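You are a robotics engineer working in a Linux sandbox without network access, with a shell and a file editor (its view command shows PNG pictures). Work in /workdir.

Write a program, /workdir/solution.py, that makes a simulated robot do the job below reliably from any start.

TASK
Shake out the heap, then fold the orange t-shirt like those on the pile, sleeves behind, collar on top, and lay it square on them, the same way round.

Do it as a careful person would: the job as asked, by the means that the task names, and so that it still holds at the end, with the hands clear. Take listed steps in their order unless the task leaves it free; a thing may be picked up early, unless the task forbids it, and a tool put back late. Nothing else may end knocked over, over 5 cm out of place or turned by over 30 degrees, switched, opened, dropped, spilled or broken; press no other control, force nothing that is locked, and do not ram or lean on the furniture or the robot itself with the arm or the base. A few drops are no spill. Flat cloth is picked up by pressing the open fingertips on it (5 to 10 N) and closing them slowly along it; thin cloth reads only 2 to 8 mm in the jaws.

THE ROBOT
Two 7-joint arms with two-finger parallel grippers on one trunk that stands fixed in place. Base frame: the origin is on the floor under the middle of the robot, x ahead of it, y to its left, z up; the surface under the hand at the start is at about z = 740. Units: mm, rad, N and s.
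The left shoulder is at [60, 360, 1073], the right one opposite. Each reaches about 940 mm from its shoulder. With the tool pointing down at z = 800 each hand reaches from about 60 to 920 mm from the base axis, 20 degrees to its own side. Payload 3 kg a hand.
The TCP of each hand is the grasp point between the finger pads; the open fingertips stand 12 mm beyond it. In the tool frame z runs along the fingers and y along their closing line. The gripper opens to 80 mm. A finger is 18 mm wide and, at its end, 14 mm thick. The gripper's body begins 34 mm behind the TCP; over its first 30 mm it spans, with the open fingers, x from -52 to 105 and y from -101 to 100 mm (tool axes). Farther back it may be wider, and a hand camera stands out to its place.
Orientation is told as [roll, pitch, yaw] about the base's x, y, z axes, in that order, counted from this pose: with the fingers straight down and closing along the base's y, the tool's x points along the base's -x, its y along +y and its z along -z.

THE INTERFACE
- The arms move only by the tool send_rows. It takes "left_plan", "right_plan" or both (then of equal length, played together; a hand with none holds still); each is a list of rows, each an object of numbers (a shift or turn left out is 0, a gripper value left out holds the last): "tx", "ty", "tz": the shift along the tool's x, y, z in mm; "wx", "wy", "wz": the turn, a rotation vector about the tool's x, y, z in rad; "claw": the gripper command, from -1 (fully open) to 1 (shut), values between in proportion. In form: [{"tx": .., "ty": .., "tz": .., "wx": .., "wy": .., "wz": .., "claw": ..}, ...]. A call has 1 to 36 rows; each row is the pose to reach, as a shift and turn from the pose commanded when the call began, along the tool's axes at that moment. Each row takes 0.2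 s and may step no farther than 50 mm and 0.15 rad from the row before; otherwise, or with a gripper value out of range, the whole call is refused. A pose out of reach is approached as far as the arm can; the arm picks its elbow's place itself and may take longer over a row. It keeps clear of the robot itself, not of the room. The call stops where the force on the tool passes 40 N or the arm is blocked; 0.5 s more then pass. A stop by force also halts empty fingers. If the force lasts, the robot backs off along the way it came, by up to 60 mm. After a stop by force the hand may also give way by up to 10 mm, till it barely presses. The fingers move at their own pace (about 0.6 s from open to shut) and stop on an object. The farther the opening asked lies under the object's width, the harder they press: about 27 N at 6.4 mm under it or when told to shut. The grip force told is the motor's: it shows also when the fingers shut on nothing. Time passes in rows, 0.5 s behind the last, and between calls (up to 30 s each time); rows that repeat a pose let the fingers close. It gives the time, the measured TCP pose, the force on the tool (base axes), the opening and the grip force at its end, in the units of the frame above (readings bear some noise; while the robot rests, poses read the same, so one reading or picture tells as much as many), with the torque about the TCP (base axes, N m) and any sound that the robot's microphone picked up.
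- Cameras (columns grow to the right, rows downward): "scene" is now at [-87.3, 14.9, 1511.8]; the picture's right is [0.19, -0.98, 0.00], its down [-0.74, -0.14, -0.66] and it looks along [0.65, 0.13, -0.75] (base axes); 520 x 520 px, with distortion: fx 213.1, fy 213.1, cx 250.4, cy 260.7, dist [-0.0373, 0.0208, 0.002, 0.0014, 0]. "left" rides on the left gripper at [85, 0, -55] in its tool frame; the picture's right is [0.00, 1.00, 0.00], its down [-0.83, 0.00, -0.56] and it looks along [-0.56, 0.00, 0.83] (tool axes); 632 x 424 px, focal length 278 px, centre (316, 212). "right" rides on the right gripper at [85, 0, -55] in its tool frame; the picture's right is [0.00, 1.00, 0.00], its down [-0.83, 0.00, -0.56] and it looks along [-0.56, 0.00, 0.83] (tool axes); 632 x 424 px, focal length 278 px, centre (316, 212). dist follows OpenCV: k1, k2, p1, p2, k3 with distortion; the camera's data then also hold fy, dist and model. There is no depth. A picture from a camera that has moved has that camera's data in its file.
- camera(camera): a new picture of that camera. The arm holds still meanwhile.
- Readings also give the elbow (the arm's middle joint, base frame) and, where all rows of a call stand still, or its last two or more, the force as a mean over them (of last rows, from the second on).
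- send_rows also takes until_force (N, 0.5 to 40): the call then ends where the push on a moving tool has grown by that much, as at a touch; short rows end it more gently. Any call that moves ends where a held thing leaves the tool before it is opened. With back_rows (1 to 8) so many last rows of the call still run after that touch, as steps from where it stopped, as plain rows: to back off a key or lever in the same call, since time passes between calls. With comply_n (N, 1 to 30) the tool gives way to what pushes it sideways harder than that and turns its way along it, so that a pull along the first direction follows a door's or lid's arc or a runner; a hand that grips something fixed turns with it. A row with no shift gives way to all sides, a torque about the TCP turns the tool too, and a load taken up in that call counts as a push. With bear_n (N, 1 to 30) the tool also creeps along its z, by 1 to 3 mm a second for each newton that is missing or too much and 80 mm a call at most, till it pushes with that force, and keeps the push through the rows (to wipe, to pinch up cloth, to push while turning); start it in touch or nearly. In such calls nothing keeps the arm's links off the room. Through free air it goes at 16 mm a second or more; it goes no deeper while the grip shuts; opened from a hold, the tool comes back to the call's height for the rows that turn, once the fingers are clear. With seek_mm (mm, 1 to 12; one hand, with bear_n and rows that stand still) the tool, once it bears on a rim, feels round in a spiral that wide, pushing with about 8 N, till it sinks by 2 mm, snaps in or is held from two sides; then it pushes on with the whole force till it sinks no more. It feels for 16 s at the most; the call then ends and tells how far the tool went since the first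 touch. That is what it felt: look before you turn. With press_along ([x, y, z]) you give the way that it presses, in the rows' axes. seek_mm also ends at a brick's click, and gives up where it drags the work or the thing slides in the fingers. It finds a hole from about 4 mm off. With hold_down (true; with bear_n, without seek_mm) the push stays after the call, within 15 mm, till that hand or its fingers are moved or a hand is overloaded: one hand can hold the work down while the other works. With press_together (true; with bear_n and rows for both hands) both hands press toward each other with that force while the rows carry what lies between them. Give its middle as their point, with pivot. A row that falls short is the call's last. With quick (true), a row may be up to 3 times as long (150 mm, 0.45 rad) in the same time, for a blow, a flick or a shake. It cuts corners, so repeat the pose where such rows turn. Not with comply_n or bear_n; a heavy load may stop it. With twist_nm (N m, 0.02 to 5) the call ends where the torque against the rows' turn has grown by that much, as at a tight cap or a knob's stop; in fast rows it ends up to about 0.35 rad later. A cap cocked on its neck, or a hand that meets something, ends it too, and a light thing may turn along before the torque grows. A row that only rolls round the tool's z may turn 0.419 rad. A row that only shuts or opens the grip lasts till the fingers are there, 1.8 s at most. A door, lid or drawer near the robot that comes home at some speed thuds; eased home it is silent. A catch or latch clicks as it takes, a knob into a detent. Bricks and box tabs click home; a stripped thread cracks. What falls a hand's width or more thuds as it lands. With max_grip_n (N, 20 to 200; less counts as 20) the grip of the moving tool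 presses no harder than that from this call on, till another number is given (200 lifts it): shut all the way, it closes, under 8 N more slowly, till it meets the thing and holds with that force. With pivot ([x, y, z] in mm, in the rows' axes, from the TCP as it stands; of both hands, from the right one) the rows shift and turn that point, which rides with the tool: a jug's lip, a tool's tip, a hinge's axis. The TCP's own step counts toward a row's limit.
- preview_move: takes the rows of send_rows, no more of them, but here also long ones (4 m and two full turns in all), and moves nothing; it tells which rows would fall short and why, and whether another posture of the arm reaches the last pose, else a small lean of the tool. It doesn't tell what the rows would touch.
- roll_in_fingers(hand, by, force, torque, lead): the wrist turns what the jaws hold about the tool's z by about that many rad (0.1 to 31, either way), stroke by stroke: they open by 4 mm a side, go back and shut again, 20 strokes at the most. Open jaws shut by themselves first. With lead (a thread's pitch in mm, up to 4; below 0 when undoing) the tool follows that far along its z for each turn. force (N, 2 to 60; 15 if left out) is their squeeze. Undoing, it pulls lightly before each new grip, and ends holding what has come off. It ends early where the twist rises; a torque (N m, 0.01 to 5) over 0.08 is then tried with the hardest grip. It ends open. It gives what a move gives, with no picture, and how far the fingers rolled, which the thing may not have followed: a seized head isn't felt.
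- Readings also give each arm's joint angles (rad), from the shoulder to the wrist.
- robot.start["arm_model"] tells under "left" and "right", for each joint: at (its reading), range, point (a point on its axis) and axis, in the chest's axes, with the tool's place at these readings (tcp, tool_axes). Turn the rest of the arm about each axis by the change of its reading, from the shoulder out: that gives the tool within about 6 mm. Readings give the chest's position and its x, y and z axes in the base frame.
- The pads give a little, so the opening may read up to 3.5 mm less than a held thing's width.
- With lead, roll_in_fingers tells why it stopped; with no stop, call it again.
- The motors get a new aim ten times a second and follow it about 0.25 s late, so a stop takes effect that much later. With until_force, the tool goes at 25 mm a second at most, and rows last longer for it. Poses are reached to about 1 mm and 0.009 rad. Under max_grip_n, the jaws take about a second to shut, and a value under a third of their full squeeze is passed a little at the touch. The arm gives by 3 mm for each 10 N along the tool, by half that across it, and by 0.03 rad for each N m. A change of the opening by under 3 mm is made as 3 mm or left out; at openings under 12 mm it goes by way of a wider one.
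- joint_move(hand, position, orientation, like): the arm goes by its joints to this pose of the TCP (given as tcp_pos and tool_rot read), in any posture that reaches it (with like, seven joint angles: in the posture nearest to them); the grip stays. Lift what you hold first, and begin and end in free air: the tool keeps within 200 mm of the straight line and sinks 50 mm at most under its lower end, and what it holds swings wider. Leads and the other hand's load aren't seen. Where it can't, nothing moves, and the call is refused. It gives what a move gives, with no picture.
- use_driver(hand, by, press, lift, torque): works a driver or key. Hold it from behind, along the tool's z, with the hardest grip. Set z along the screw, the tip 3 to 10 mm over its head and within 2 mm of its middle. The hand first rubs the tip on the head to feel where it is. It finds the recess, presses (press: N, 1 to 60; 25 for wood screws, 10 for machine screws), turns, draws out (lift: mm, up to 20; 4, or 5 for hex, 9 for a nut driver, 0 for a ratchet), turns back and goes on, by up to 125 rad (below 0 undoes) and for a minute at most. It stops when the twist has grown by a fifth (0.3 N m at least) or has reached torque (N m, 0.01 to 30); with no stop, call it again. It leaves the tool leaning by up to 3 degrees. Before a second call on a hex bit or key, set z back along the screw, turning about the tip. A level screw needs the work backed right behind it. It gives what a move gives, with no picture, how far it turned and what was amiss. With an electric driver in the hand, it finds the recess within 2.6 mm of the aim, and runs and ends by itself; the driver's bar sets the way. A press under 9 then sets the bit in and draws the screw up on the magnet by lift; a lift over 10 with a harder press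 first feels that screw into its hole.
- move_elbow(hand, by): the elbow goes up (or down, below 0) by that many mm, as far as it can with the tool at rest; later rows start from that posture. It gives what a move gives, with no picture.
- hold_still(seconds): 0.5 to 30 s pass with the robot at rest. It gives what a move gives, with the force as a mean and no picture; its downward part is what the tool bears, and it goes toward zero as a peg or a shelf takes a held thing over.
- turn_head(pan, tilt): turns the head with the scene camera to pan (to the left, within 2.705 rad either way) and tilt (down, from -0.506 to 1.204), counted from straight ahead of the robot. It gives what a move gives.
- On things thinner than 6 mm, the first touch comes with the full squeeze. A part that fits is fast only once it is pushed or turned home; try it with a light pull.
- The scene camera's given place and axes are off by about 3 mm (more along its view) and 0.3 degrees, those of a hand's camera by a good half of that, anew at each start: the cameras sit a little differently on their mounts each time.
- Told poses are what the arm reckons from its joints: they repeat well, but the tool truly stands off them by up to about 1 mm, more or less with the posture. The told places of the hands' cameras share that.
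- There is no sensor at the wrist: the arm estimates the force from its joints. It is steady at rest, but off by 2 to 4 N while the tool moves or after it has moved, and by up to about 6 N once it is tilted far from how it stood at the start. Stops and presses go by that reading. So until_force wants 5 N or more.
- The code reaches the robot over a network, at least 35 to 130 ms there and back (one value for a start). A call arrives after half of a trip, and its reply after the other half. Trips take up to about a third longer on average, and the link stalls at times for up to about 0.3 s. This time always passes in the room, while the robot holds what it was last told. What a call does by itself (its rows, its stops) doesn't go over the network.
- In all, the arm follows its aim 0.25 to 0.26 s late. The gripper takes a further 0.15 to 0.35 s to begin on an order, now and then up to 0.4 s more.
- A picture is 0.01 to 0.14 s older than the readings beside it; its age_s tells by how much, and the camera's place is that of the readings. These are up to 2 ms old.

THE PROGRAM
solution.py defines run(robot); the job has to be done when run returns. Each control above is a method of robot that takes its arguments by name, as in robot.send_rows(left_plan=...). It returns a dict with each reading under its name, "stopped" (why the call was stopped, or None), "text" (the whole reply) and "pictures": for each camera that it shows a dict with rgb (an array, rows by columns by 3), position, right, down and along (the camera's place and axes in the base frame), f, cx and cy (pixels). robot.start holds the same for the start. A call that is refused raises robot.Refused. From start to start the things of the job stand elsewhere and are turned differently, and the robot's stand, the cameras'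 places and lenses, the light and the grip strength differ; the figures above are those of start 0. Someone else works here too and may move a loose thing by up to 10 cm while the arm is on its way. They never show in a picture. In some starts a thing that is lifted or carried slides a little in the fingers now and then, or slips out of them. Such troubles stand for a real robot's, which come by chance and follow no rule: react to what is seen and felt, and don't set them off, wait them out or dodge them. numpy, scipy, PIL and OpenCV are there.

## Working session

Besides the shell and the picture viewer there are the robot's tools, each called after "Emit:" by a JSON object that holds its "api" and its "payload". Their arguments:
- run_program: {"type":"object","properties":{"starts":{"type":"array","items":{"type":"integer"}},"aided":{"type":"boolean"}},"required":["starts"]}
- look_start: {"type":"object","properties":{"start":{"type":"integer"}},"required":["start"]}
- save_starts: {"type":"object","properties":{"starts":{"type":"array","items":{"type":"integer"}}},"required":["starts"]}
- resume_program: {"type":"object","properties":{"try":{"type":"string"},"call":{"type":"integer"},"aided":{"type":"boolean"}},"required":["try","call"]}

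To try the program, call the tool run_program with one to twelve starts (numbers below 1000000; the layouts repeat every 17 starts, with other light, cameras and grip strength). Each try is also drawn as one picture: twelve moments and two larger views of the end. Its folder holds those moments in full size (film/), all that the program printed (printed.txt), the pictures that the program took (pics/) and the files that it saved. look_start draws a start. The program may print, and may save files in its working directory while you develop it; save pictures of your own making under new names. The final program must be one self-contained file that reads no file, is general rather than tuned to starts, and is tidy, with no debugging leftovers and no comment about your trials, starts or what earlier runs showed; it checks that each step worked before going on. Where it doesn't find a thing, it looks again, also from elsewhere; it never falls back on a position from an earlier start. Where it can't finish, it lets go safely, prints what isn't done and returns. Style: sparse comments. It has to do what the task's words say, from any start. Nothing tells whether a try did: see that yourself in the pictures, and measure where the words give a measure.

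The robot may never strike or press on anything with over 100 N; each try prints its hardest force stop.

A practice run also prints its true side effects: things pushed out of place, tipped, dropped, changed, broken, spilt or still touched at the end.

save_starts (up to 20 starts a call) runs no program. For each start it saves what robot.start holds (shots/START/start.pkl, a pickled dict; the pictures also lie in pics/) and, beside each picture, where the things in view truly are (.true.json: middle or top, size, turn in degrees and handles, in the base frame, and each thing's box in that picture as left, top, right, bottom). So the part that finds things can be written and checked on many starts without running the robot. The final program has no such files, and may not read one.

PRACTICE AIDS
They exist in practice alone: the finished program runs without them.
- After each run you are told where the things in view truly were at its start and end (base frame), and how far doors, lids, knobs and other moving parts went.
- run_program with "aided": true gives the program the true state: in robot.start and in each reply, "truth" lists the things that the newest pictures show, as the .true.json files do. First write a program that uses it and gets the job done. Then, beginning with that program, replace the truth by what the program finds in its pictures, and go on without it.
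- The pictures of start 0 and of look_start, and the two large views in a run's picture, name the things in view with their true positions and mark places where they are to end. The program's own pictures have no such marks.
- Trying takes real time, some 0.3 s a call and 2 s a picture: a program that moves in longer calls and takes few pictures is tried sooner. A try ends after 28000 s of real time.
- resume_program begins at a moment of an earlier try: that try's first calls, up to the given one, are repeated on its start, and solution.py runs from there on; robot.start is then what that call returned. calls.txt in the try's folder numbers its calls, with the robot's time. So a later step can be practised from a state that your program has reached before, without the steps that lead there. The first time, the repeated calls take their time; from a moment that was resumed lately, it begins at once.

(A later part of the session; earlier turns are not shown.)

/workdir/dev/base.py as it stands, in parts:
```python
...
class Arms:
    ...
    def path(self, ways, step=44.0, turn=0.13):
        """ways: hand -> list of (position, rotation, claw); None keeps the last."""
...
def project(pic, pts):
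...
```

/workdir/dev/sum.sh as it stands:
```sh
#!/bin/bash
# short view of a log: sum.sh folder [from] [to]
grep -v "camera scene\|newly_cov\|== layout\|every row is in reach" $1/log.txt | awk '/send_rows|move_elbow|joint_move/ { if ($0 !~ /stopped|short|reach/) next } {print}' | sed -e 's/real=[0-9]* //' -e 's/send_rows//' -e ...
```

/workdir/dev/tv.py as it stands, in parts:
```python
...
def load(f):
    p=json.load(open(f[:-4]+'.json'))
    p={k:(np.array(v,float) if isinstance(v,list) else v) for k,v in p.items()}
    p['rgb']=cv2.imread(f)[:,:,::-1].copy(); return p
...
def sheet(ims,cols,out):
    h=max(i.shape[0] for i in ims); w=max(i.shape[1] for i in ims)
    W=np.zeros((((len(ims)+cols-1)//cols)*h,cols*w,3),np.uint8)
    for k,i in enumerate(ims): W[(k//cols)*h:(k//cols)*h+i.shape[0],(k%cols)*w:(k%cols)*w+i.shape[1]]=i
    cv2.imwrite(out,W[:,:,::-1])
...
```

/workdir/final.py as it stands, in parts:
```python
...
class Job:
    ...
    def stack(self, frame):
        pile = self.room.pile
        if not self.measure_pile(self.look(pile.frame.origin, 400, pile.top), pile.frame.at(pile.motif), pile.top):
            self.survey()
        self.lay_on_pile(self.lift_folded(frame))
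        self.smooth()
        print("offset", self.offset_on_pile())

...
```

View /workdir/runs/032_start51/film.png

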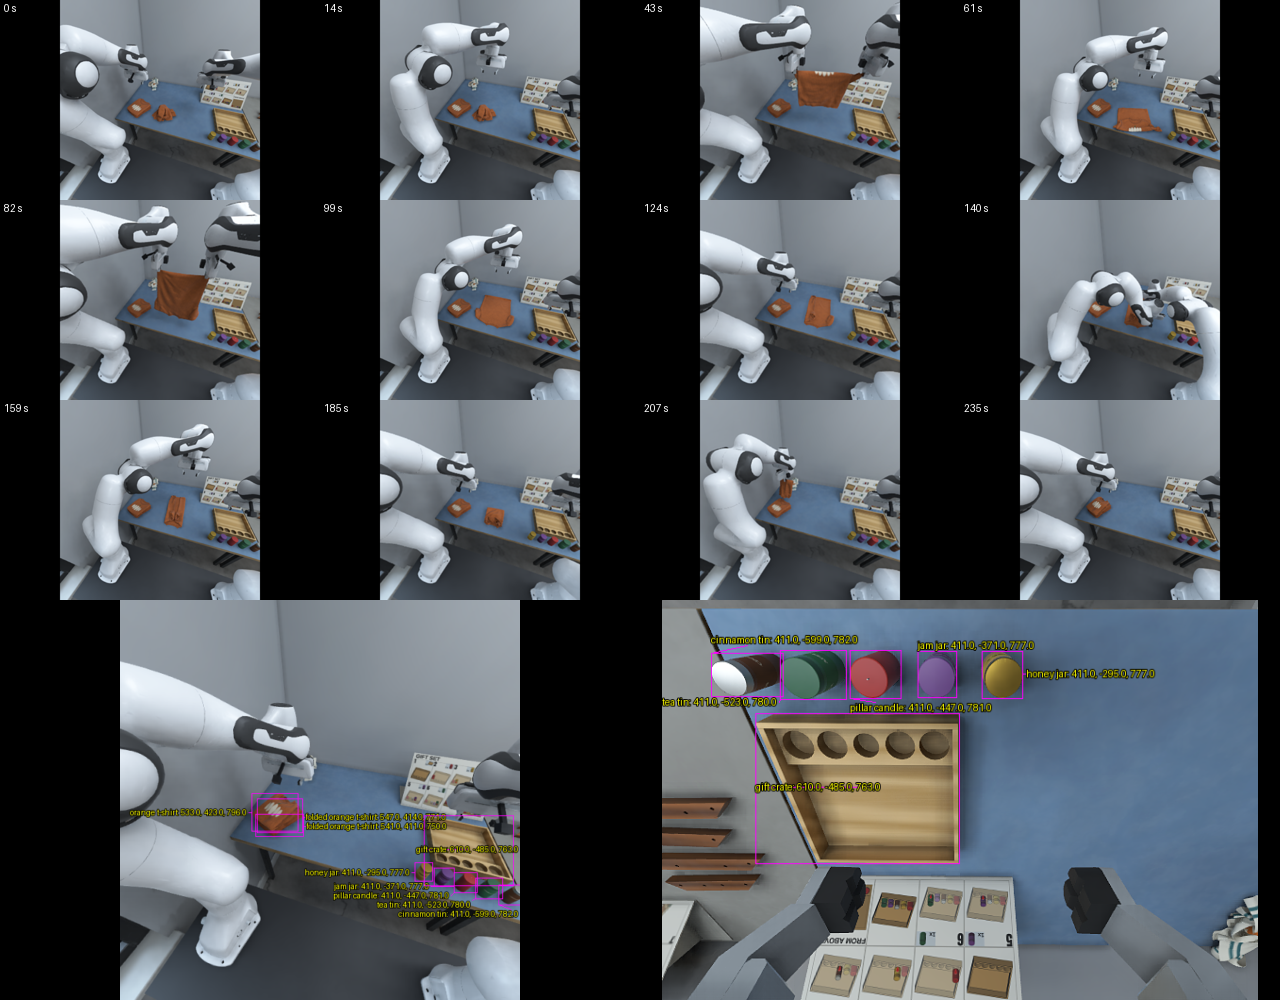

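```bash
cd /workdir; for s in 51 52 56 58 60 61; do ls runs/032_start$s/pics/*left.png | tail -3; done; tail -30 runs/032_start51/calls.txt | cut -c1-150; cat dev/tv.py dev/mont.py dev/crop.py
```

```text
runs/032_start51/pics/136_left.png
runs/032_start51/pics/141_left.png
runs/032_start51/pics/152_left.png
runs/032_start52/pics/136_left.png
runs/032_start52/pics/141_left.png
runs/032_start52/pics/152_left.png
runs/032_start56/pics/138_left.png
runs/032_start56/pics/143_left.png
runs/032_start56/pics/153_left.png
runs/032_start58/pics/136_left.png
runs/032_start58/pics/141_left.png
runs/032_start58/pics/152_left.png
runs/032_start60/pics/139_left.png
runs/032_start60/pics/144_left.png
runs/032_start60/pics/154_left.png
runs/032_start61/pics/136_left.png
runs/032_start61/pics/144_left.png
runs/032_start61/pics/155_left.png
104 191.0 s send_rows
105 191.0 s camera
106 191.1 s camera
107 191.3 s preview_move
108 195.2 s send_rows
109 195.2 s camera
110 196.6 s send_rows
111 198.3 s send_rows
112 199.5 s send_rows
113 201.2 s send_rows
114 202.7 s send_rows
115 204.6 s send_rows
116 207.0 s send_rows
117 207.0 s camera
118 210.1 s send_rows
119 211.2 s send_rows
120 212.2 s send_rows
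121 215.9 s send_rows
122 216.0 s camera
123 218.1 s send_rows
124 220.1 s send_rows
125 222.2 s send_rows
126 224.2 s send_rows
127 225.9 s send_rows
128 227.9 s send_rows
129 229.4 s send_rows
130 231.8 s send_rows
131 231.8 s camera
132 233.2 s send_rows
133 234.5 s joint_move
import sys, json, numpy as np, cv2
sys.path.insert(0,'/workdir/dev')
from base import project
def load(f):
    p=json.load(open(f[:-4]+'.json'))
    p={k:(np.array(v,float) if isinstance(v,list) else v) for k,v in p.items()}
    p['rgb']=cv2.imread(f)[:,:,::-1].copy(); return p
def top(f,z=743,x0=300,x1=1000,y0=-300,y1=500,s=1.0,grid=True):
    p=load(f)
    X,Y=np.meshgrid(np.arange(x1,x0,-1/s),np.arange(y1,y0,-1/s),indexing='ij')
    uv=project(p,np.stack([X,Y,np.full_like(X,z)],-1)).astype(np.float32)
    im=cv2.remap(p['rgb'],uv[...,0],uv[...,1],cv2.INTER_CUBIC)
    im=np.ascontiguousarray(np.clip(im*(140/np.percentile(p['rgb'],75)),0,255).astype(np.uint8))
    if grid:
        for x in range(int(np.ceil(x0/100))*100,int(x1),100):
            for y in range(int(np.ceil(y0/100))*100,int(y1),100):
                cv2.drawMarker(im,(int((y1-y)*s),int((x1-x)*s)),(255,255,0),cv2.MARKER_CROSS,5)
            cv2.putText(im,str(x),(2,int((x1-x)*s)),0,0.35,(255,255,0))
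        for y in range(int(np.ceil(y0/100))*100,int(y1),100): cv2.putText(im,str(y),(int((y1-y)*s),im.shape[0]-3),0,0.35,(255,255,0))
    cv2.putText(im,'/'.join(f.split('/')[-3:]).replace('pics/',''),(30,12),0,0.4,(255,255,255))
    return im
def sheet(ims,cols,out):
    h=max(i.shape[0] for i in ims); w=max(i.shape[1] for i in ims)
    W=np.zeros((((len(ims)+cols-1)//cols)*h,cols*w,3),np.uint8)
    for k,i in enumerate(ims): W[(k//cols)*h:(k//cols)*h+i.shape[0],(k%cols)*w:(k%cols)*w+i.shape[1]]=i
    cv2.imwrite(out,W[:,:,::-1])
if __name__=='__main__':
    out,cols,s,box=sys.argv[1],int(sys.argv[2]),float(sys.argv[3]),[float(v) for v in sys.argv[4].split(',')]
    sheet([top(f,box[4] if len(box)>4 else 743,*box[:4],s=s) for f in sys.argv[5:]],cols,out)
import sys
from PIL import Image, ImageDraw
def mont(files,out,cols=2,scale=1.0):
    ims=[Image.open(f).convert('RGB') for f in files]
    w=int(max(i.width for i in ims)*scale); h=int(max(i.height for i in ims)*scale)
    rows=(len(ims)+cols-1)//cols
    W=Image.new('RGB',(cols*w,rows*h))
    for k,(f,i) in enumerate(zip(files,ims)):
        i=i.resize((int(i.width*scale),int(i.height*scale)),Image.LANCZOS)
        ImageDraw.Draw(i).text((4,4),'/'.join(f.split('/')[-3:]).replace('pics/',''),fill='yellow')
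        W.paste(i,((k%cols)*w,(k//cols)*h))
    W.save(out)
if __name__=='__main__':
    mont(sys.argv[4:],sys.argv[1],int(sys.argv[2]),float(sys.argv[3]))
import sys,cv2,numpy as np
sys.path.insert(0,'/workdir/dev')
from tv import load,sheet
from base import project
# crop.py out cols x,y,z half_mm files : upright crops round a world point
out,cols,c,half=sys.argv[1],int(sys.argv[2]),np.array([float(v) for v in sys.argv[3].split(',')]),float(sys.argv[4])
ims=[]
for f in sys.argv[5:]:
    p=load(f); d=c-p['position']; d/=np.linalg.norm(d)
    r=np.cross(d,[0,0,1]); r/=np.linalg.norm(r); u=np.cross(r,d)
    A,B=np.meshgrid(np.linspace(-half,half,520),np.linspace(half*.65,-half*.65,338))
    uv=project(p,c+A[...,None]*r+B[...,None]*u).astype(np.float32)
    im=cv2.remap(p['rgb'],uv[...,0],uv[...,1],cv2.INTER_CUBIC)
    im=np.ascontiguousarray(np.clip(im*(150/np.percentile(p['rgb'],75)),0,255).astype(np.uint8))
    cv2.putText(im,'/'.join(f.split('/')[-3:]).replace('pics/',''),(5,12),0,0.4,(255,255,0)); ims.append(im)
sheet(ims,cols,out)
```

```bash
cd /workdir; dev/sum.sh runs/032_start51
```

```text
>> survey
2 camera left own [[456,155,741],[529,145,741],[558,33,741],[499,228,741]] neck [610,98,745] open 0.21 top 851.0
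4 camera left own [[456,155,741],[529,145,741],[558,33,741],[499,228,741]] neck [610,98,745] open 0.21 top 851.0
6 camera left own [[456,155,741],[529,145,741],[558,33,741],[499,228,741]] neck [610,98,745] open 0.21 top 851.0
8 camera left own [[456,155,741],[529,145,741],[558,33,741],[499,228,741]] neck [610,98,745] open 0.21 top 851.0
10 camera left own [[456,155,741],[529,145,741],[558,33,741],[499,228,741]] neck [610,98,745] open 0.21 top 851.0
== motif ([0,-1],2.745) 1
== motif ([0,0],2.753) 1
== measure_pile (([547,415],-0.388),[185,225,787,-37])
>> shake_out
12 camera left own [[456,155,741],[529,145,741],[558,33,741],[499,228,741]] neck [610,98,745] open 0.21 top 851.0
14 camera left own [[456,155,741],[529,145,741],[558,33,741],[499,228,741]] neck [610,98,745] open 0.21 top 851.0
== hems (0,[])
>> spread_by_tips
== choose {'left': ([496,226],[-1.5,0.0],34),'right': ([561,38],[1.91,0.0],147)}
32 camera left own [[600,217,743],[682,-87,742],[457,-219,754],[361,169,764]] neck [511,16,746] open 0.62 top 776.0
== hems (9,[([650,67],(0.244)),([650,70],(0.279)),([649,72],(0.314))])
== aligned (([650,69],(0.277)),'ends',[-280,0],{1: [158,161,162,164,164,164,164,163,163,165,181,202,201,132,0,0,0,0,0,0],-1: [161,163,162,162,162,162,162,162,162,161,177,231,239,60,0,0,0,0,0,0]})
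== lies_ready False
>> spread_by_hem
== choose {'left': ([587,194],[-1.31,0.0],34),'right': ([660,-75],[1.83,0.0],146)}
49 camera left own [[835,200,742],[835,-116,741],[557,-126,747],[551,201,745]] neck [433,34,742] open 0.92 top 772.0
== hems (6,[([851,38],(0.0)),([851,41],(0.035)),([851,35],(-0.035))])
== aligned (([851,39],(0.008)),'ends',[-429,0],{1: [162,159,159,159,159,161,161,162,162,162,164,190,204,205,207,199,189,181,155,107],-1: [162,159,159,159,159,161,161,160,162,162,164,180,202,201,199,195,189,179,161,117]})
== lies_ready True
== aligned (([851,39],(0.008)),'ends',[-429,0],{1: [162,159,159,159,159,161,161,162,162,162,164,190,204,205,207,199,189,181,155,107],-1: [162,159,159,159,159,161,161,160,162,162,164,180,202,201,199,195,189,179,161,117]})
>> fold_sides
== aligned (([852,40],(0.02)),'ends',[-430,0],{1: [159,158,158,159,159,161,162,162,163,163,165,200,206,209,207,199,190,182,155,111],-1: [163,160,160,160,159,161,160,160,162,161,163,164,200,197,199,195,186,178,163,117]})
== choose {'left': ([822,189],[0.02,-0.15],95),'right': ([518,216],[0.02,-0.42],19)}
65 camera left own [[837,79,759],[841,-113,741],[557,-126,747],[556,61,754]] neck [433,35,742] open 0.69 top 780.0
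== aligned (([854,42],(0.028)),'ends',[-434,0],{1: [79,84,88,89,90,90,91,89,88,88,87,85,84,85,85,84,84,83,83,82],-1: [163,160,160,159,161,160,160,161,160,162,161,163,200,198,199,197,188,180,165,122]})
== aligned (([854,44],(0.035)),'ends',[-435,0],{1: [78,83,88,88,89,90,90,89,88,88,87,86,85,85,86,85,85,84,85,83],-1: [164,161,161,160,161,161,160,161,161,162,161,163,200,199,198,196,187,178,164,121]})
== choose {'right': ([833,-113],[0.03,-0.3],18),'left': ([531,-146],[0.03,-0.3],72)}
81 camera left own [[838,76,759],[851,5,755],[550,-20,752],[557,65,752]] neck [434,32,742] open 0.51 top 781.0
== aligned (([859,41],(0.028)),'ends',[-436,0],{1: [78,83,86,88,89,89,90,90,89,88,86,87,85,86,84,85,84,84,83,81],-1: [98,99,99,98,98,97,98,98,97,97,96,96,93,92,92,91,91,90,90,89]})
>> fold_in_half
== aligned (([848,32],(0.013)),'ends',[-424,0],{1: [83,87,90,92,92,92,93,91,89,89,88,86,86,84,85,85,83,82,82,78],-1: [89,89,89,88,90,90,90,89,89,89,88,88,86,86,85,85,85,85,84,84]})
== choose {'left': ([829,92],[-1.16,-0.42],32),'right': ([831,-33],[0.92,-0.42],32)}
>> stack
98 camera left own [[420,68,746],[432,-4,747],[552,-20,750],[560,65,751]] neck [439,35,742] open 0.25 top 791.0
== motif ([1,1],2.756) 1
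== measure_pile (([547,416],-0.386),[186,225,787,-36])
>> lift_folded
100 camera left own [[420,68,746],[432,-4,747],[552,-20,750],[560,65,751]] neck [439,35,742] open 0.25 top 791.0
== aligned (([642,31],(0.022)),'ends',[-215,0],{1: [93,93,92,92,91,89,90,90,86,69,0,0,0,0,0,0,0,0,0,0],-1: [93,93,92,92,91,89,89,86,84,73,0,0,0,0,0,0,0,0,0,0]})
== choose {'left': ([624,30],[-1.55,0.0],150)}
>> lay_on_pile
111 camera left own [[650,414,825],[630,341,848],[657,330,947],[675,390,939]] neck [614,377,851] open 0.1 top 1044.0
== motif ([0,3],2.76) 1
116 camera left own [[654,442,788],[581,354,793],[528,360,800],[579,459,805]] neck [594,400,783] open 0.24 top 839.0
== motif ([7,-2],2.7) 1
== before smoothing (array([ 7.14884538,-1.65204871]),-0.05565961813948128)
>> smooth
125 camera left own [[660,458,790],[579,350,790],[528,359,800],[580,464,804]] neck [598,402,783] open 0.26 top 825.0
== motif ([11,-1],2.734) 1
PRINT offset (array([10.51077525, 2.45684118]),-0.02184342884214807)
PRINT done
```

```bash
cd /workdir; cat > dev/fin.py <<'E'
# fin.py out runs... : last picture of the pile from above in the pile's frame, with the pile's true outline
import sys,re,glob,numpy as np,cv2
sys.path.insert(0,'/workdir/dev')
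from tv import load,sheet
from base import project
P={0:(547,414,-23),1:(546,477,-18),2:(716,283,0),3:(644,292,-21),4:(784,360,13),5:(581,595,19),6:(665,428,-1),7:(452,345,16),8:(733,329,14),9:(807,462,5),10:(712,342,15),11:(614,395,11),12:(615,331,-6),13:(561,269,18),14:(669,507,0),15:(804,327,-17),16:(649,344,-32)}
def pic(f,lay,z=795,s=1.15,h=170):
    x,y,a=P[lay%17]; a=np.radians(a); p=load(f)
    U,V=np.meshgrid(np.arange(h,-h,-1/s),np.arange(h*.85,-h*.85,-1/s),indexing='ij')
    W=np.stack([x+U*np.cos(a)-V*np.sin(a),y+U*np.sin(a)+V*np.cos(a),np.full_like(U,z)],-1)
    uv=project(p,W).astype(np.float32)
    im=cv2.remap(p['rgb'],uv[...,0],uv[...,1],cv2.INTER_CUBIC)
    im=np.ascontiguousarray(np.clip(im*(150/np.percentile(im,75)),0,255).astype(np.uint8))
    q=lambda u,v:(int((h*.85-v)*s),int((h-u)*s))
    cv2.rectangle(im,q(114.5,94.5),q(-114.5,-94.5),(0,255,0),1)
    cv2.putText(im,f.split('/')[-3]+' '+f.split('/')[-1][:3],(4,12),0,0.4,(255,255,255))
    return im
if __name__=='__main__':
    ims=[]
    for r in sys.argv[3:]:
        r,_,k=r.partition(':')
        lay=int(r.rstrip('/').split('start')[-1]); fs=sorted(glob.glob(r+'/pics/*left.png'))
        for i in (k or '-1').split(','): ims.append(pic(fs[int(i)],lay))
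    sheet(ims,int(sys.argv[2]),sys.argv[1])
E
python3 dev/fin.py v/a.png 4 runs/032_start{51,52,56,58,60,61}:-2,-1
```

```text
(no output)
```

View /workdir/v/a.png

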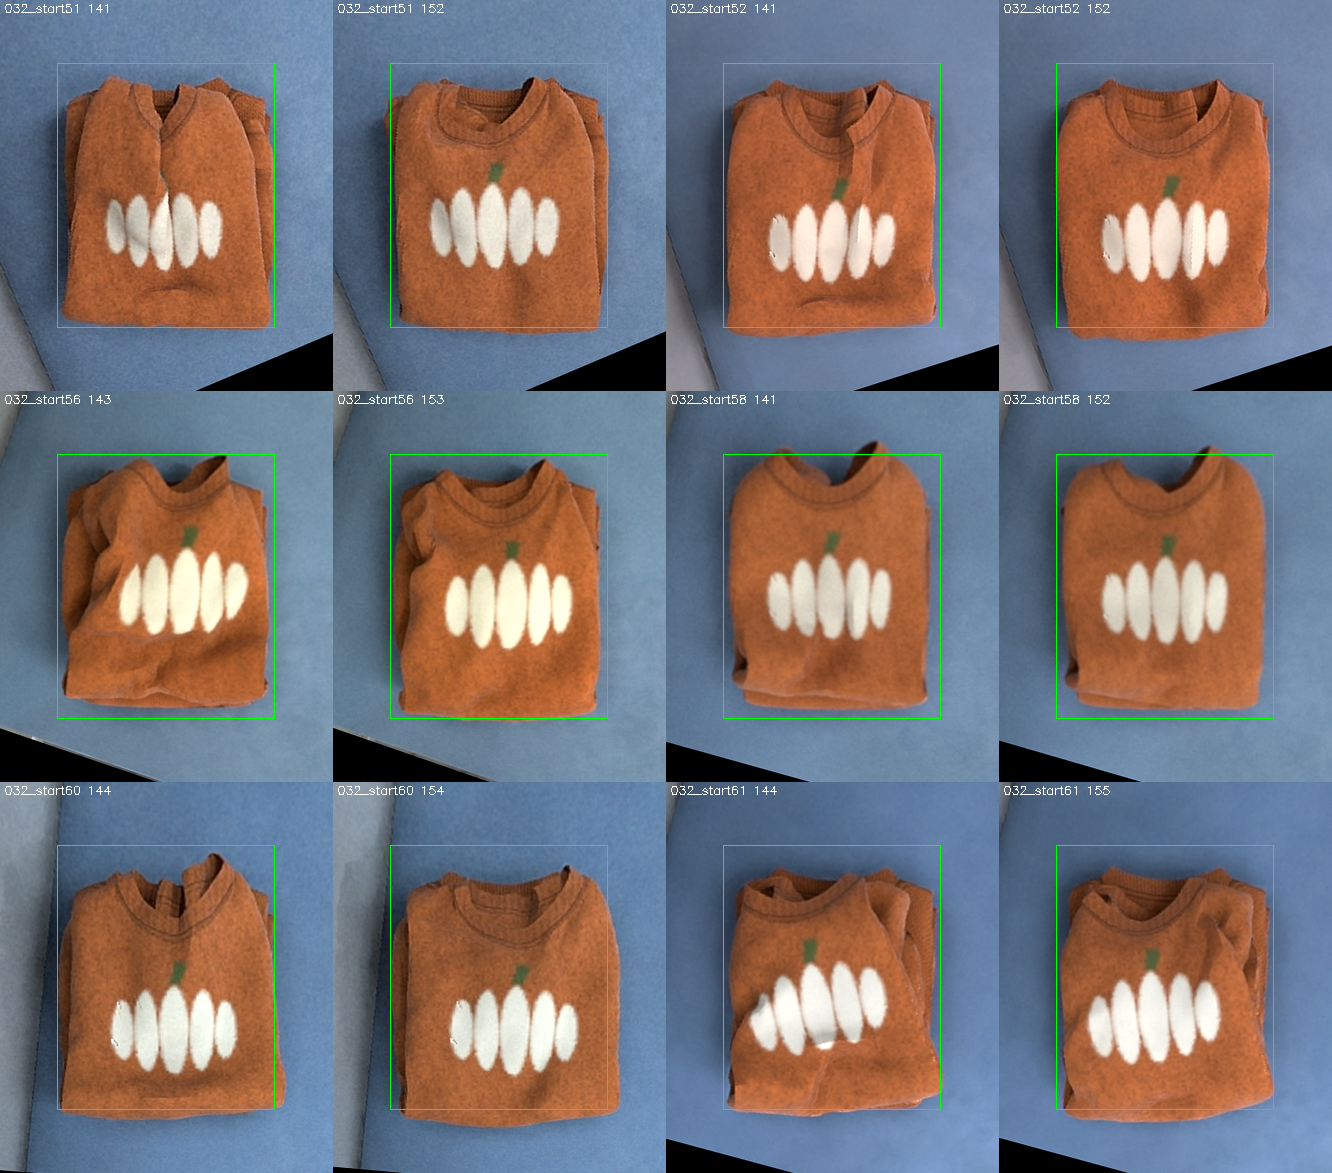

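```bash
cd /workdir; for s in 54 55 59; do echo "#### $s"; dev/sum.sh runs/032_start$s 9 60 | grep -v "motif"; done
```

```text
#### 54
== measure_pile (([640,295],-0.35),[185,225,783,-36])
>> shake_out
12 camera left own [[436,67,741],[507,83,741],[573,-14,741],[452,151,741]] neck [600,65,745] open 0.21 top 851.0
14 camera left own [[436,67,741],[507,83,741],[573,-14,741],[452,151,741]] neck [600,65,745] open 0.21 top 851.0
== hems (0,[])
>> spread_by_tips
== choose {'left': ([447,150],[-0.9,0.0],18),'right': ([571,-5],[2.24,0.0],113)}
32 camera left own [[656,97,742],[650,-221,743],[398,-285,748],[398,120,764]] neck [508,-71,746] open 0.63 top 775.0
== hems (9,[([657,-57],(0.0)),([658,-59],(-0.035)),([659,-54],(0.035))])
== aligned (([659,-55],(0.026)),'ends',[-282,0],{1: [159,159,160,162,163,163,164,164,165,165,174,196,207,85,0,0,0,0,0,0],-1: [164,163,163,160,160,159,159,158,158,159,182,228,233,221,0,0,0,0,0,0]})
== lies_ready False
>> spread_by_hem
== choose {'left': ([633,81],[-1.59,0.0],45),'right': ([629,-197],[1.56,0.0],88)}
50 camera left own [[778,67,742],[780,-253,742],[506,-292,749],[500,86,752]] neck [383,-100,743] open 0.91 top 774.0
== hems (6,[([790,-94],(0.0)),([791,-91],(0.035)),([790,-96],(-0.035))])
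== aligned (([791,-93],(0.004)),'ends',[-422,0],{1: [162,160,160,161,161,161,161,163,163,163,163,203,203,205,204,192,186,172,142,84],-1: [162,162,160,161,161,161,163,163,163,163,163,177,189,211,208,198,190,176,142,98]})
== lies_ready True
== aligned (([791,-93],(0.004)),'ends',[-422,0],{1: [162,160,160,161,161,161,161,163,163,163,163,203,203,205,204,192,186,172,142,84],-1: [162,162,160,161,161,161,163,163,163,163,163,177,189,211,208,198,190,176,142,98]})
>> fold_sides
== aligned (([791,-92],(0.018)),'ends',[-421,0],{1: [161,159,160,160,161,161,161,164,164,164,165,207,206,208,206,195,187,173,140,88],-1: [163,163,160,160,162,161,161,163,162,162,161,171,185,208,206,198,187,175,144,94]})
== choose {'left': ([761,61],[0.02,-0.15],18),'right': ([457,82],[0.02,-0.3],70)}
65 camera left own [[784,-46,781],[781,-250,741],[506,-292,749],[485,-61,770]] neck [384,-98,743] open 0.71 top 781.0
== aligned (([797,-91],(0.014)),'ends',[-426,0],{1: [94,95,95,95,95,94,94,92,93,93,91,91,90,90,90,88,89,89,87,86],-1: [164,162,161,161,161,162,162,162,162,161,163,163,184,210,210,202,189,181,157,104]})
== aligned (([797,-87],(0.035)),'ends',[-427,0],{1: [91,91,92,93,94,92,93,92,92,93,92,92,91,92,93,91,92,93,91,90],-1: [168,165,164,163,163,162,163,163,162,161,162,162,179,202,208,201,188,182,155,110]})
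   preview {'r': [0.04,-0.15],'l': [0.04,0.0]} left hand would fall short: row 6,7,8,9 (row 6: the arm would meet the other arm; short by 6.0 mm and 0.0 rad; another posture of the arm reaches the last pose)
   preview {'r': [-0.23,-0.15],'l': [0.04,0.0]} left hand would fall short: row 6,7,8,9 (row 6: the arm would meet the other arm; short by 5.0 mm and 0.0 rad; another posture of the arm reaches the last pose)
== choose {'right': ([776,-247],[0.04,-0.15],20),'left': ([474,-282],[-1.56,-0.42],24)}
82 camera left own [[781,-54,780],[795,-102,767],[475,-107,762],[490,-47,766]] neck [384,-73,743] open 0.47 top 786.0
84 camera left own [[781,-54,780],[795,-102,767],[475,-107,762],[490,-47,766]] neck [384,-73,743] open 0.47 top 786.0
== aligned (([799,-99],(-0.051)),'ends',[-430,0],{1: [93,94,93,93,92,93,92,91,92,91,92,91,92,93,92,93,94,93,92,91],-1: [74,77,76,79,78,79,80,79,78,77,74,71,72,71,68,67,68,65,60,57]})
PRINT starting over: a side did not fold straight
>> let_go
>> shake_out
92 camera left own [[781,-54,780],[795,-102,767],[475,-107,762],[490,-47,766]] neck [384,-73,743] open 0.47 top 786.0
== hems (0,[])
>> spread_by_tips
== choose {'left': ([401,-27],[-0.32,0.0],147),'right': ([779,-151],[2.82,0.0],62)}
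110 camera left own [[581,-200,742],[423,-212,762],[610,-25,747],[543,147,754]] neck [448,175,742] open 0.49 top 775.0
== hems (0,[])
>> spread_by_tips
== choose {'left': ([534,135],[-1.5,0.0],30),'right': ([557,-184],[1.64,0.0],100)}
119  {'until_force': 5} t=260.0 l:[491,155,1254] y-1.67 p-0.01 w3.4 g40 Fz-0 Ey341 q0.2 r:[454,-208,1254] y1.47 p0.00 w3.1 g40 Fz0 Ey-367 q0.1 stopped in row 11 (left hand): the force on the tool changed by as much as was asked
128 camera left own [[408,-182,746],[651,-177,742],[587,167,746],[439,159,780]] neck [502,169,749] open 0.6 top 788.0
== hems (6,[([515,-193],(-1.466)),([517,-195],(-1.431)),([513,-193],(-1.501))])
>> spread_by_hem
== choose {'left': ([391,-173],[0.07,0.0],48),'right': ([632,-155],[2.95,0.0],132)}
136   t=298.8 l:[396,-151,826] y-0.07 p0.01 w4.0 g40 Fz-2 Ey69 q-1.1 r:[618,-171,840] y2.70 p-0.00 w1.9 g40 Fz0 Ey-393 q0.7  left hand out of reach,approached as far as the arm can: row 4 (row 4: the arm would meet the other arm; short by 22.0 mm and 0.105 rad
PRINT trying again: a hand fell short of its goal
>> let_go
144 camera left own [[401,-196,755],[645,-202,742],[600,140,746],[446,146,779]] neck [507,163,749] open 0.62 top 787.0
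== hems (6,[([504,-208],(-1.501)),([500,-208],(-1.571)),([503,-207],(-1.536))])
>> spread_by_hem
#### 55
== measure_pile (([784,362],0.236),[184,229,783,-36])
>> shake_out
12 camera left own [[624,138,741],[695,155,741],[764,61,741],[637,222,741]] neck [788,141,745] open 0.21 top 851.0
14 camera left own [[624,138,741],[695,155,741],[764,61,741],[637,222,741]] neck [788,141,745] open 0.21 top 851.0
== hems (0,[])
>> spread_by_tips
== choose {'left': ([639,220],[-0.86,0.0],18),'right': ([768,69],[2.81,0.42],83)}
33 camera left own [[801,164,747],[795,-153,746],[539,-208,753],[536,188,756]] neck [645,2,746] open 0.65 top 777.0
== hems (11,[([806,7],(-0.035)),([806,10],(0.0)),([807,4],(-0.07))])
== aligned (([807,12],(0.029)),'ends',[-284,0],{1: [158,158,161,163,164,165,165,166,166,177,187,202,206,157,0,0,0,0,0,0],-1: [165,164,164,161,160,160,159,159,156,156,167,216,224,217,0,0,0,0,0,0]})
== lies_ready False
>> spread_by_hem
== choose {'left': ([781,147],[-1.58,0.0],45),'right': ([777,-132],[1.56,0.0],108)}
51 camera left own [[853,137,745],[851,-166,742],[539,-253,758],[533,200,753]] neck [476,-27,696] open 0.93 top 769.0
== hems (7,[([857,-22],(0.0)),([859,-25],(-0.035)),([859,-20],(0.035))])
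== aligned (([859,-22],(0.007)),'ends',[-399,0],{1: [163,161,161,161,161,161,162,162,162,162,162,206,214,222,231,237,215,193,37,-43],-1: [163,161,161,161,161,161,160,162,162,162,162,200,216,228,239,245,213,191,145,45]})
== lies_ready False
>> spread_by_tips
== choose {'left': ([543,187],[-0.87,0.0],57),'right': ([834,-158],[2.27,0.15],80)}
69 camera left own [[772,-44,752],[550,-240,749],[832,-140,750],[534,210,748]] neck [765,106,742] open 0.59 top 769.0
== hems (0,[])
>> spread_by_tips
== choose {'left': ([717,130],[-1.19,0.0],45),'right': ([823,-134],[2.22,0.15],96)}
78  {'until_force': 5} t=176.5 l:[600,150,1253] y-1.57 p-0.00 w2.7 g26 Fz-0 Ey329 q0.4 r:[599,-171,1252] y1.84 p-0.00 w4.4 g33 Fz-0 Ey-331 q0.3 stopped in row 9 (right hand): the force on the tool changed by as much as was asked
88 camera left own [[785,67,745],[824,-184,742],[554,-141,748],[662,205,749]] neck [587,110,748] open 0.71 top 781.0
== hems (4,[([859,-22],(-0.07)),([857,-24],(-0.105)),([859,-19],(-0.035))])
== aligned (([857,-84],(-0.564)),'ends',[-399,1],{1: [57,86,118,146,169,167,164,158,152,150,147,145,174,182,185,180,170,157,131,87],-1: [119,122,124,126,130,133,138,141,145,150,222,225,207,175,143,105,44,12,-20,-52]})
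== lies_ready False
>> spread_by_hem
== choose {'left': ([839,105],[-0.88,-0.42],32),'right': ([809,-165],[1.46,0.0],72)}
106 camera left own [[780,100,746],[854,-145,741],[544,-164,746],[656,193,747]] neck [514,95,742] open 0.79 top 770.0
== hems (8,[([868,21],(0.035)),([868,17],(0.0)),([869,13],(-0.035))])
== aligned (([871,-27],(-0.337)),'ends',[-388,1],{1: [68,108,158,167,168,169,168,169,167,173,186,186,184,181,179,171,141,106,72,0],-1: [133,136,139,141,142,144,146,148,185,204,220,235,240,217,184,151,114,78,-27,0]})
== lies_ready False
>> spread_by_tips
== choose {'left': ([702,203],[-1.97,0.0],18),'right': ([557,-145],[1.18,0.0],23)}
124 camera left own [[780,212,742],[845,-91,743],[542,-234,741],[557,167,748]] neck [644,3,743] open 0.66 top 783.0
== hems (13,[([814,63],(0.175)),([814,66],(0.209)),([814,60],(0.14))])
== aligned (([815,59],(0.131)),'ends',[-290,0],{1: [157,159,160,160,161,161,161,160,161,168,173,182,181,1,-122,0,0,0,0,0],-1: [158,158,158,159,160,161,163,164,165,167,170,214,227,247,263,0,0,0,0,0]})
== lies_ready False
>> spread_by_hem
== choose {'left': ([769,192],[-1.38,0.0],31),'right': ([821,-77],[0.96,-0.3],73)}
142 camera left own [[857,147,742],[874,-162,742],[511,-192,741],[536,172,745]] neck [473,-30,710] open 0.9 top 775.0
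== hems (8,[([871,-18],(0.035)),([870,-21],(0.0)),([871,-16],(0.07))])
== aligned (([871,-18],(0.036)),'ends',[-409,0],{1: [160,157,158,158,159,160,160,159,160,161,159,182,203,209,212,215,207,186,153,50],-1: [158,160,159,158,159,159,160,159,161,160,159,162,171,179,186,193,199,196,147,81]})
== lies_ready True
== aligned (([871,-18],(0.036)),'ends',[-409,0],{1: [160,157,158,158,159,160,160,159,160,161,159,182,203,209,212,215,207,186,153,50],-1: [158,160,159,158,159,159,160,159,161,160,159,162,171,179,186,193,199,196,147,81]})
>> fold_sides
== aligned (([871,-17],(0.043)),'ends',[-409,0],{1: [159,156,157,158,159,160,161,160,160,161,160,187,206,211,214,216,207,188,141,50],-1: [159,160,159,158,159,159,158,159,160,159,158,160,170,178,183,190,195,196,149,78]})
== choose {'left': ([837,131],[0.04,-0.3],36),'right': ([532,168],[0.04,-0.3],73)}
158 camera left own [[866,27,759],[874,-162,742],[511,-192,741],[558,-41,758]] neck [472,-28,712] open 0.69 top 770.0
== aligned (([875,-14],(0.057)),'ends',[-414,0],{1: [92,94,95,94,95,94,93,94,94,95,94,93,92,93,92,93,93,90,95,-6],-1: [156,161,160,159,160,159,159,158,159,158,159,160,166,173,180,187,192,195,160,97]})
#### 59
== measure_pile (([732,330],0.268),[185,227,780,-36])
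>> shake_out
12 camera left own [[547,92,741],[610,128,741],[703,57,741],[537,176,741]] neck [704,140,745] open 0.2 top 851.0
== hems (0,[])
>> spread_by_tips
== choose {'left': ([538,171],[-0.59,0.0],26),'right': ([702,62],[2.56,0.0],74)}
19  {'bear_n': 7.0,'max_grip_n': 60} t=33.5 l:[538,170,758] y-0.58 p-0.01 w8.7 g2 Fz3 Ey291 q0.1 r:[704,64,755] y2.55 p0.00 w8.1 g2 Fz2 Ey-198 q0.2 stopped in row 5 (left hand): the held thing left the tool
30 camera left own [[762,164,749],[769,-153,744],[506,-223,741],[508,179,764]] neck [618,-8,746] open 0.65 top 776.0
== hems (12,[([772,10],(0.035)),([772,7],(0.0)),([772,13],(0.07))])
== aligned (([772,10],(0.031)),'ends',[-280,0],{1: [158,161,161,162,162,163,162,162,163,162,172,193,203,110,0,0,0,0,0,0],-1: [162,162,161,161,160,161,161,160,159,161,180,193,235,236,0,0,0,0,0,0]})
== lies_ready False
>> spread_by_hem
== choose {'left': ([741,145],[-1.54,0.0],39),'right': ([749,-131],[1.6,0.0],106)}
48 camera left own [[849,141,746],[857,-176,742],[531,-265,745],[572,153,746]] neck [449,-20,744] open 0.95 top 763.0
== hems (7,[([859,-20],(0.0)),([860,-23],(-0.035)),([860,-17],(0.035))])
== aligned (([860,-21],(-0.012)),'ends',[-422,0],{1: [162,161,161,161,161,162,162,162,162,163,163,207,215,218,204,190,182,167,135,81],-1: [162,161,161,161,161,162,162,162,162,163,163,209,225,238,250,252,222,189,141,95]})
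== lies_ready False
>> spread_by_tips
== choose {'left': ([588,175],[-1.75,0.0],26),'right': ([522,-200],[2.2,0.0],17)}
67 camera left own [[779,179,742],[812,-135,744],[506,-266,742],[499,147,747]] neck [561,-52,742] open 0.77 top 773.0
== hems (6,[([805,20],(0.14)),([805,23],(0.175)),([807,18],(0.105))])
== aligned (([807,20],(0.139)),'ends',[-332,0],{1: [162,162,162,162,161,162,162,162,162,163,164,167,208,223,178,42,-105,0,0,0],-1: [161,161,162,162,162,162,163,162,163,163,162,163,214,234,243,251,228,0,0,0]})
== lies_ready False
>> spread_by_hem
== choose {'left': ([760,156],[-1.42,0.0],41),'right': ([803,-122],[1.73,0.0],97)}
85 camera left own [[856,140,745],[848,-176,747],[506,-205,741],[544,164,746]] neck [454,-20,743] open 0.91 top 771.0
== hems (7,[([863,-21],(0.0)),([862,-24],(-0.035)),([863,-18],(0.035))])
== aligned (([863,-22],(-0.02)),'ends',[-417,0],{1: [163,161,160,160,159,161,161,162,162,163,163,191,204,206,206,209,201,170,120,64],-1: [161,161,160,160,161,161,162,162,162,161,161,171,184,194,203,211,215,186,136,88]})
== lies_ready True
== aligned (([863,-22],(-0.02)),'ends',[-417,0],{1: [163,161,160,160,159,161,161,162,162,163,163,191,204,206,206,209,201,170,120,64],-1: [161,161,160,160,161,161,162,162,162,161,161,171,184,194,203,211,215,186,136,88]})
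>> fold_sides
== aligned (([863,-22],(-0.016)),'ends',[-416,0],{1: [163,160,160,160,159,161,161,162,162,164,163,191,205,206,208,210,200,171,115,65],-1: [162,162,160,160,161,161,161,162,162,160,161,171,183,194,202,210,215,185,135,87]})
== choose {'left': ([838,133],[0.25,-0.3],21),'right': ([536,176],[-0.02,-0.3],73)}
101 camera left own [[871,18,764],[849,-173,747],[506,-205,741],[561,-22,754]] neck [455,-19,742] open 0.7 top 778.0
== aligned (([867,-19],(-0.006)),'ends',[-421,0],{1: [90,90,90,90,90,90,89,89,89,89,87,87,87,85,86,86,86,82,80,68],-1: [162,162,160,160,160,162,163,161,161,161,161,163,179,189,200,206,214,194,152,96]})
== aligned (([867,-15],(0.014)),'ends',[-422,0],{1: [87,87,87,88,88,88,89,89,89,89,88,88,88,87,89,89,89,86,82,68],-1: [163,165,163,162,162,164,164,163,161,161,160,162,176,186,195,203,211,200,160,98]})
== choose {'right': ([842,-171],[0.01,-0.15],67),'left': ([540,-210],[-1.05,-0.42],23)}
117 camera left own [[872,13,765],[867,-56,762],[526,-38,767],[563,-22,750]] neck [455,-19,742] open 0.47 top 782.0
== aligned (([877,-23],(-0.008)),'ends',[-429,0],{1: [86,88,88,88,87,89,89,89,89,89,88,88,86,86,88,88,88,87,83,79],-1: [90,90,88,87,87,85,83,83,81,81,80,80,78,74,74,72,73,71,69,67]})
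PRINT starting over: a side did not fold straight
>> let_go
>> shake_out
125 camera left own [[872,13,765],[867,-56,762],[526,-38,767],[563,-22,750]] neck [455,-19,742] open 0.47 top 782.0
== hems (0,[])
>> spread_by_tips
== choose {'left': ([476,22],[-0.28,0.0],147),'right': ([852,-87],[2.86,0.42],91)}
144 camera left own [[710,-176,745],[518,-212,759],[716,2,749],[547,73,746]] neck [535,180,741] open 0.45 top 782.0
== hems (0,[])
>> spread_by_tips
== choose {'left': ([645,76],[-1.42,0.0],53),'right': ([681,-170],[1.72,0.0],66)}
162 camera left own [[503,-229,763],[732,-101,747],[572,201,751],[744,-66,750]] neck [629,158,742] open 0.53 top 785.0
== hems (0,[])
```

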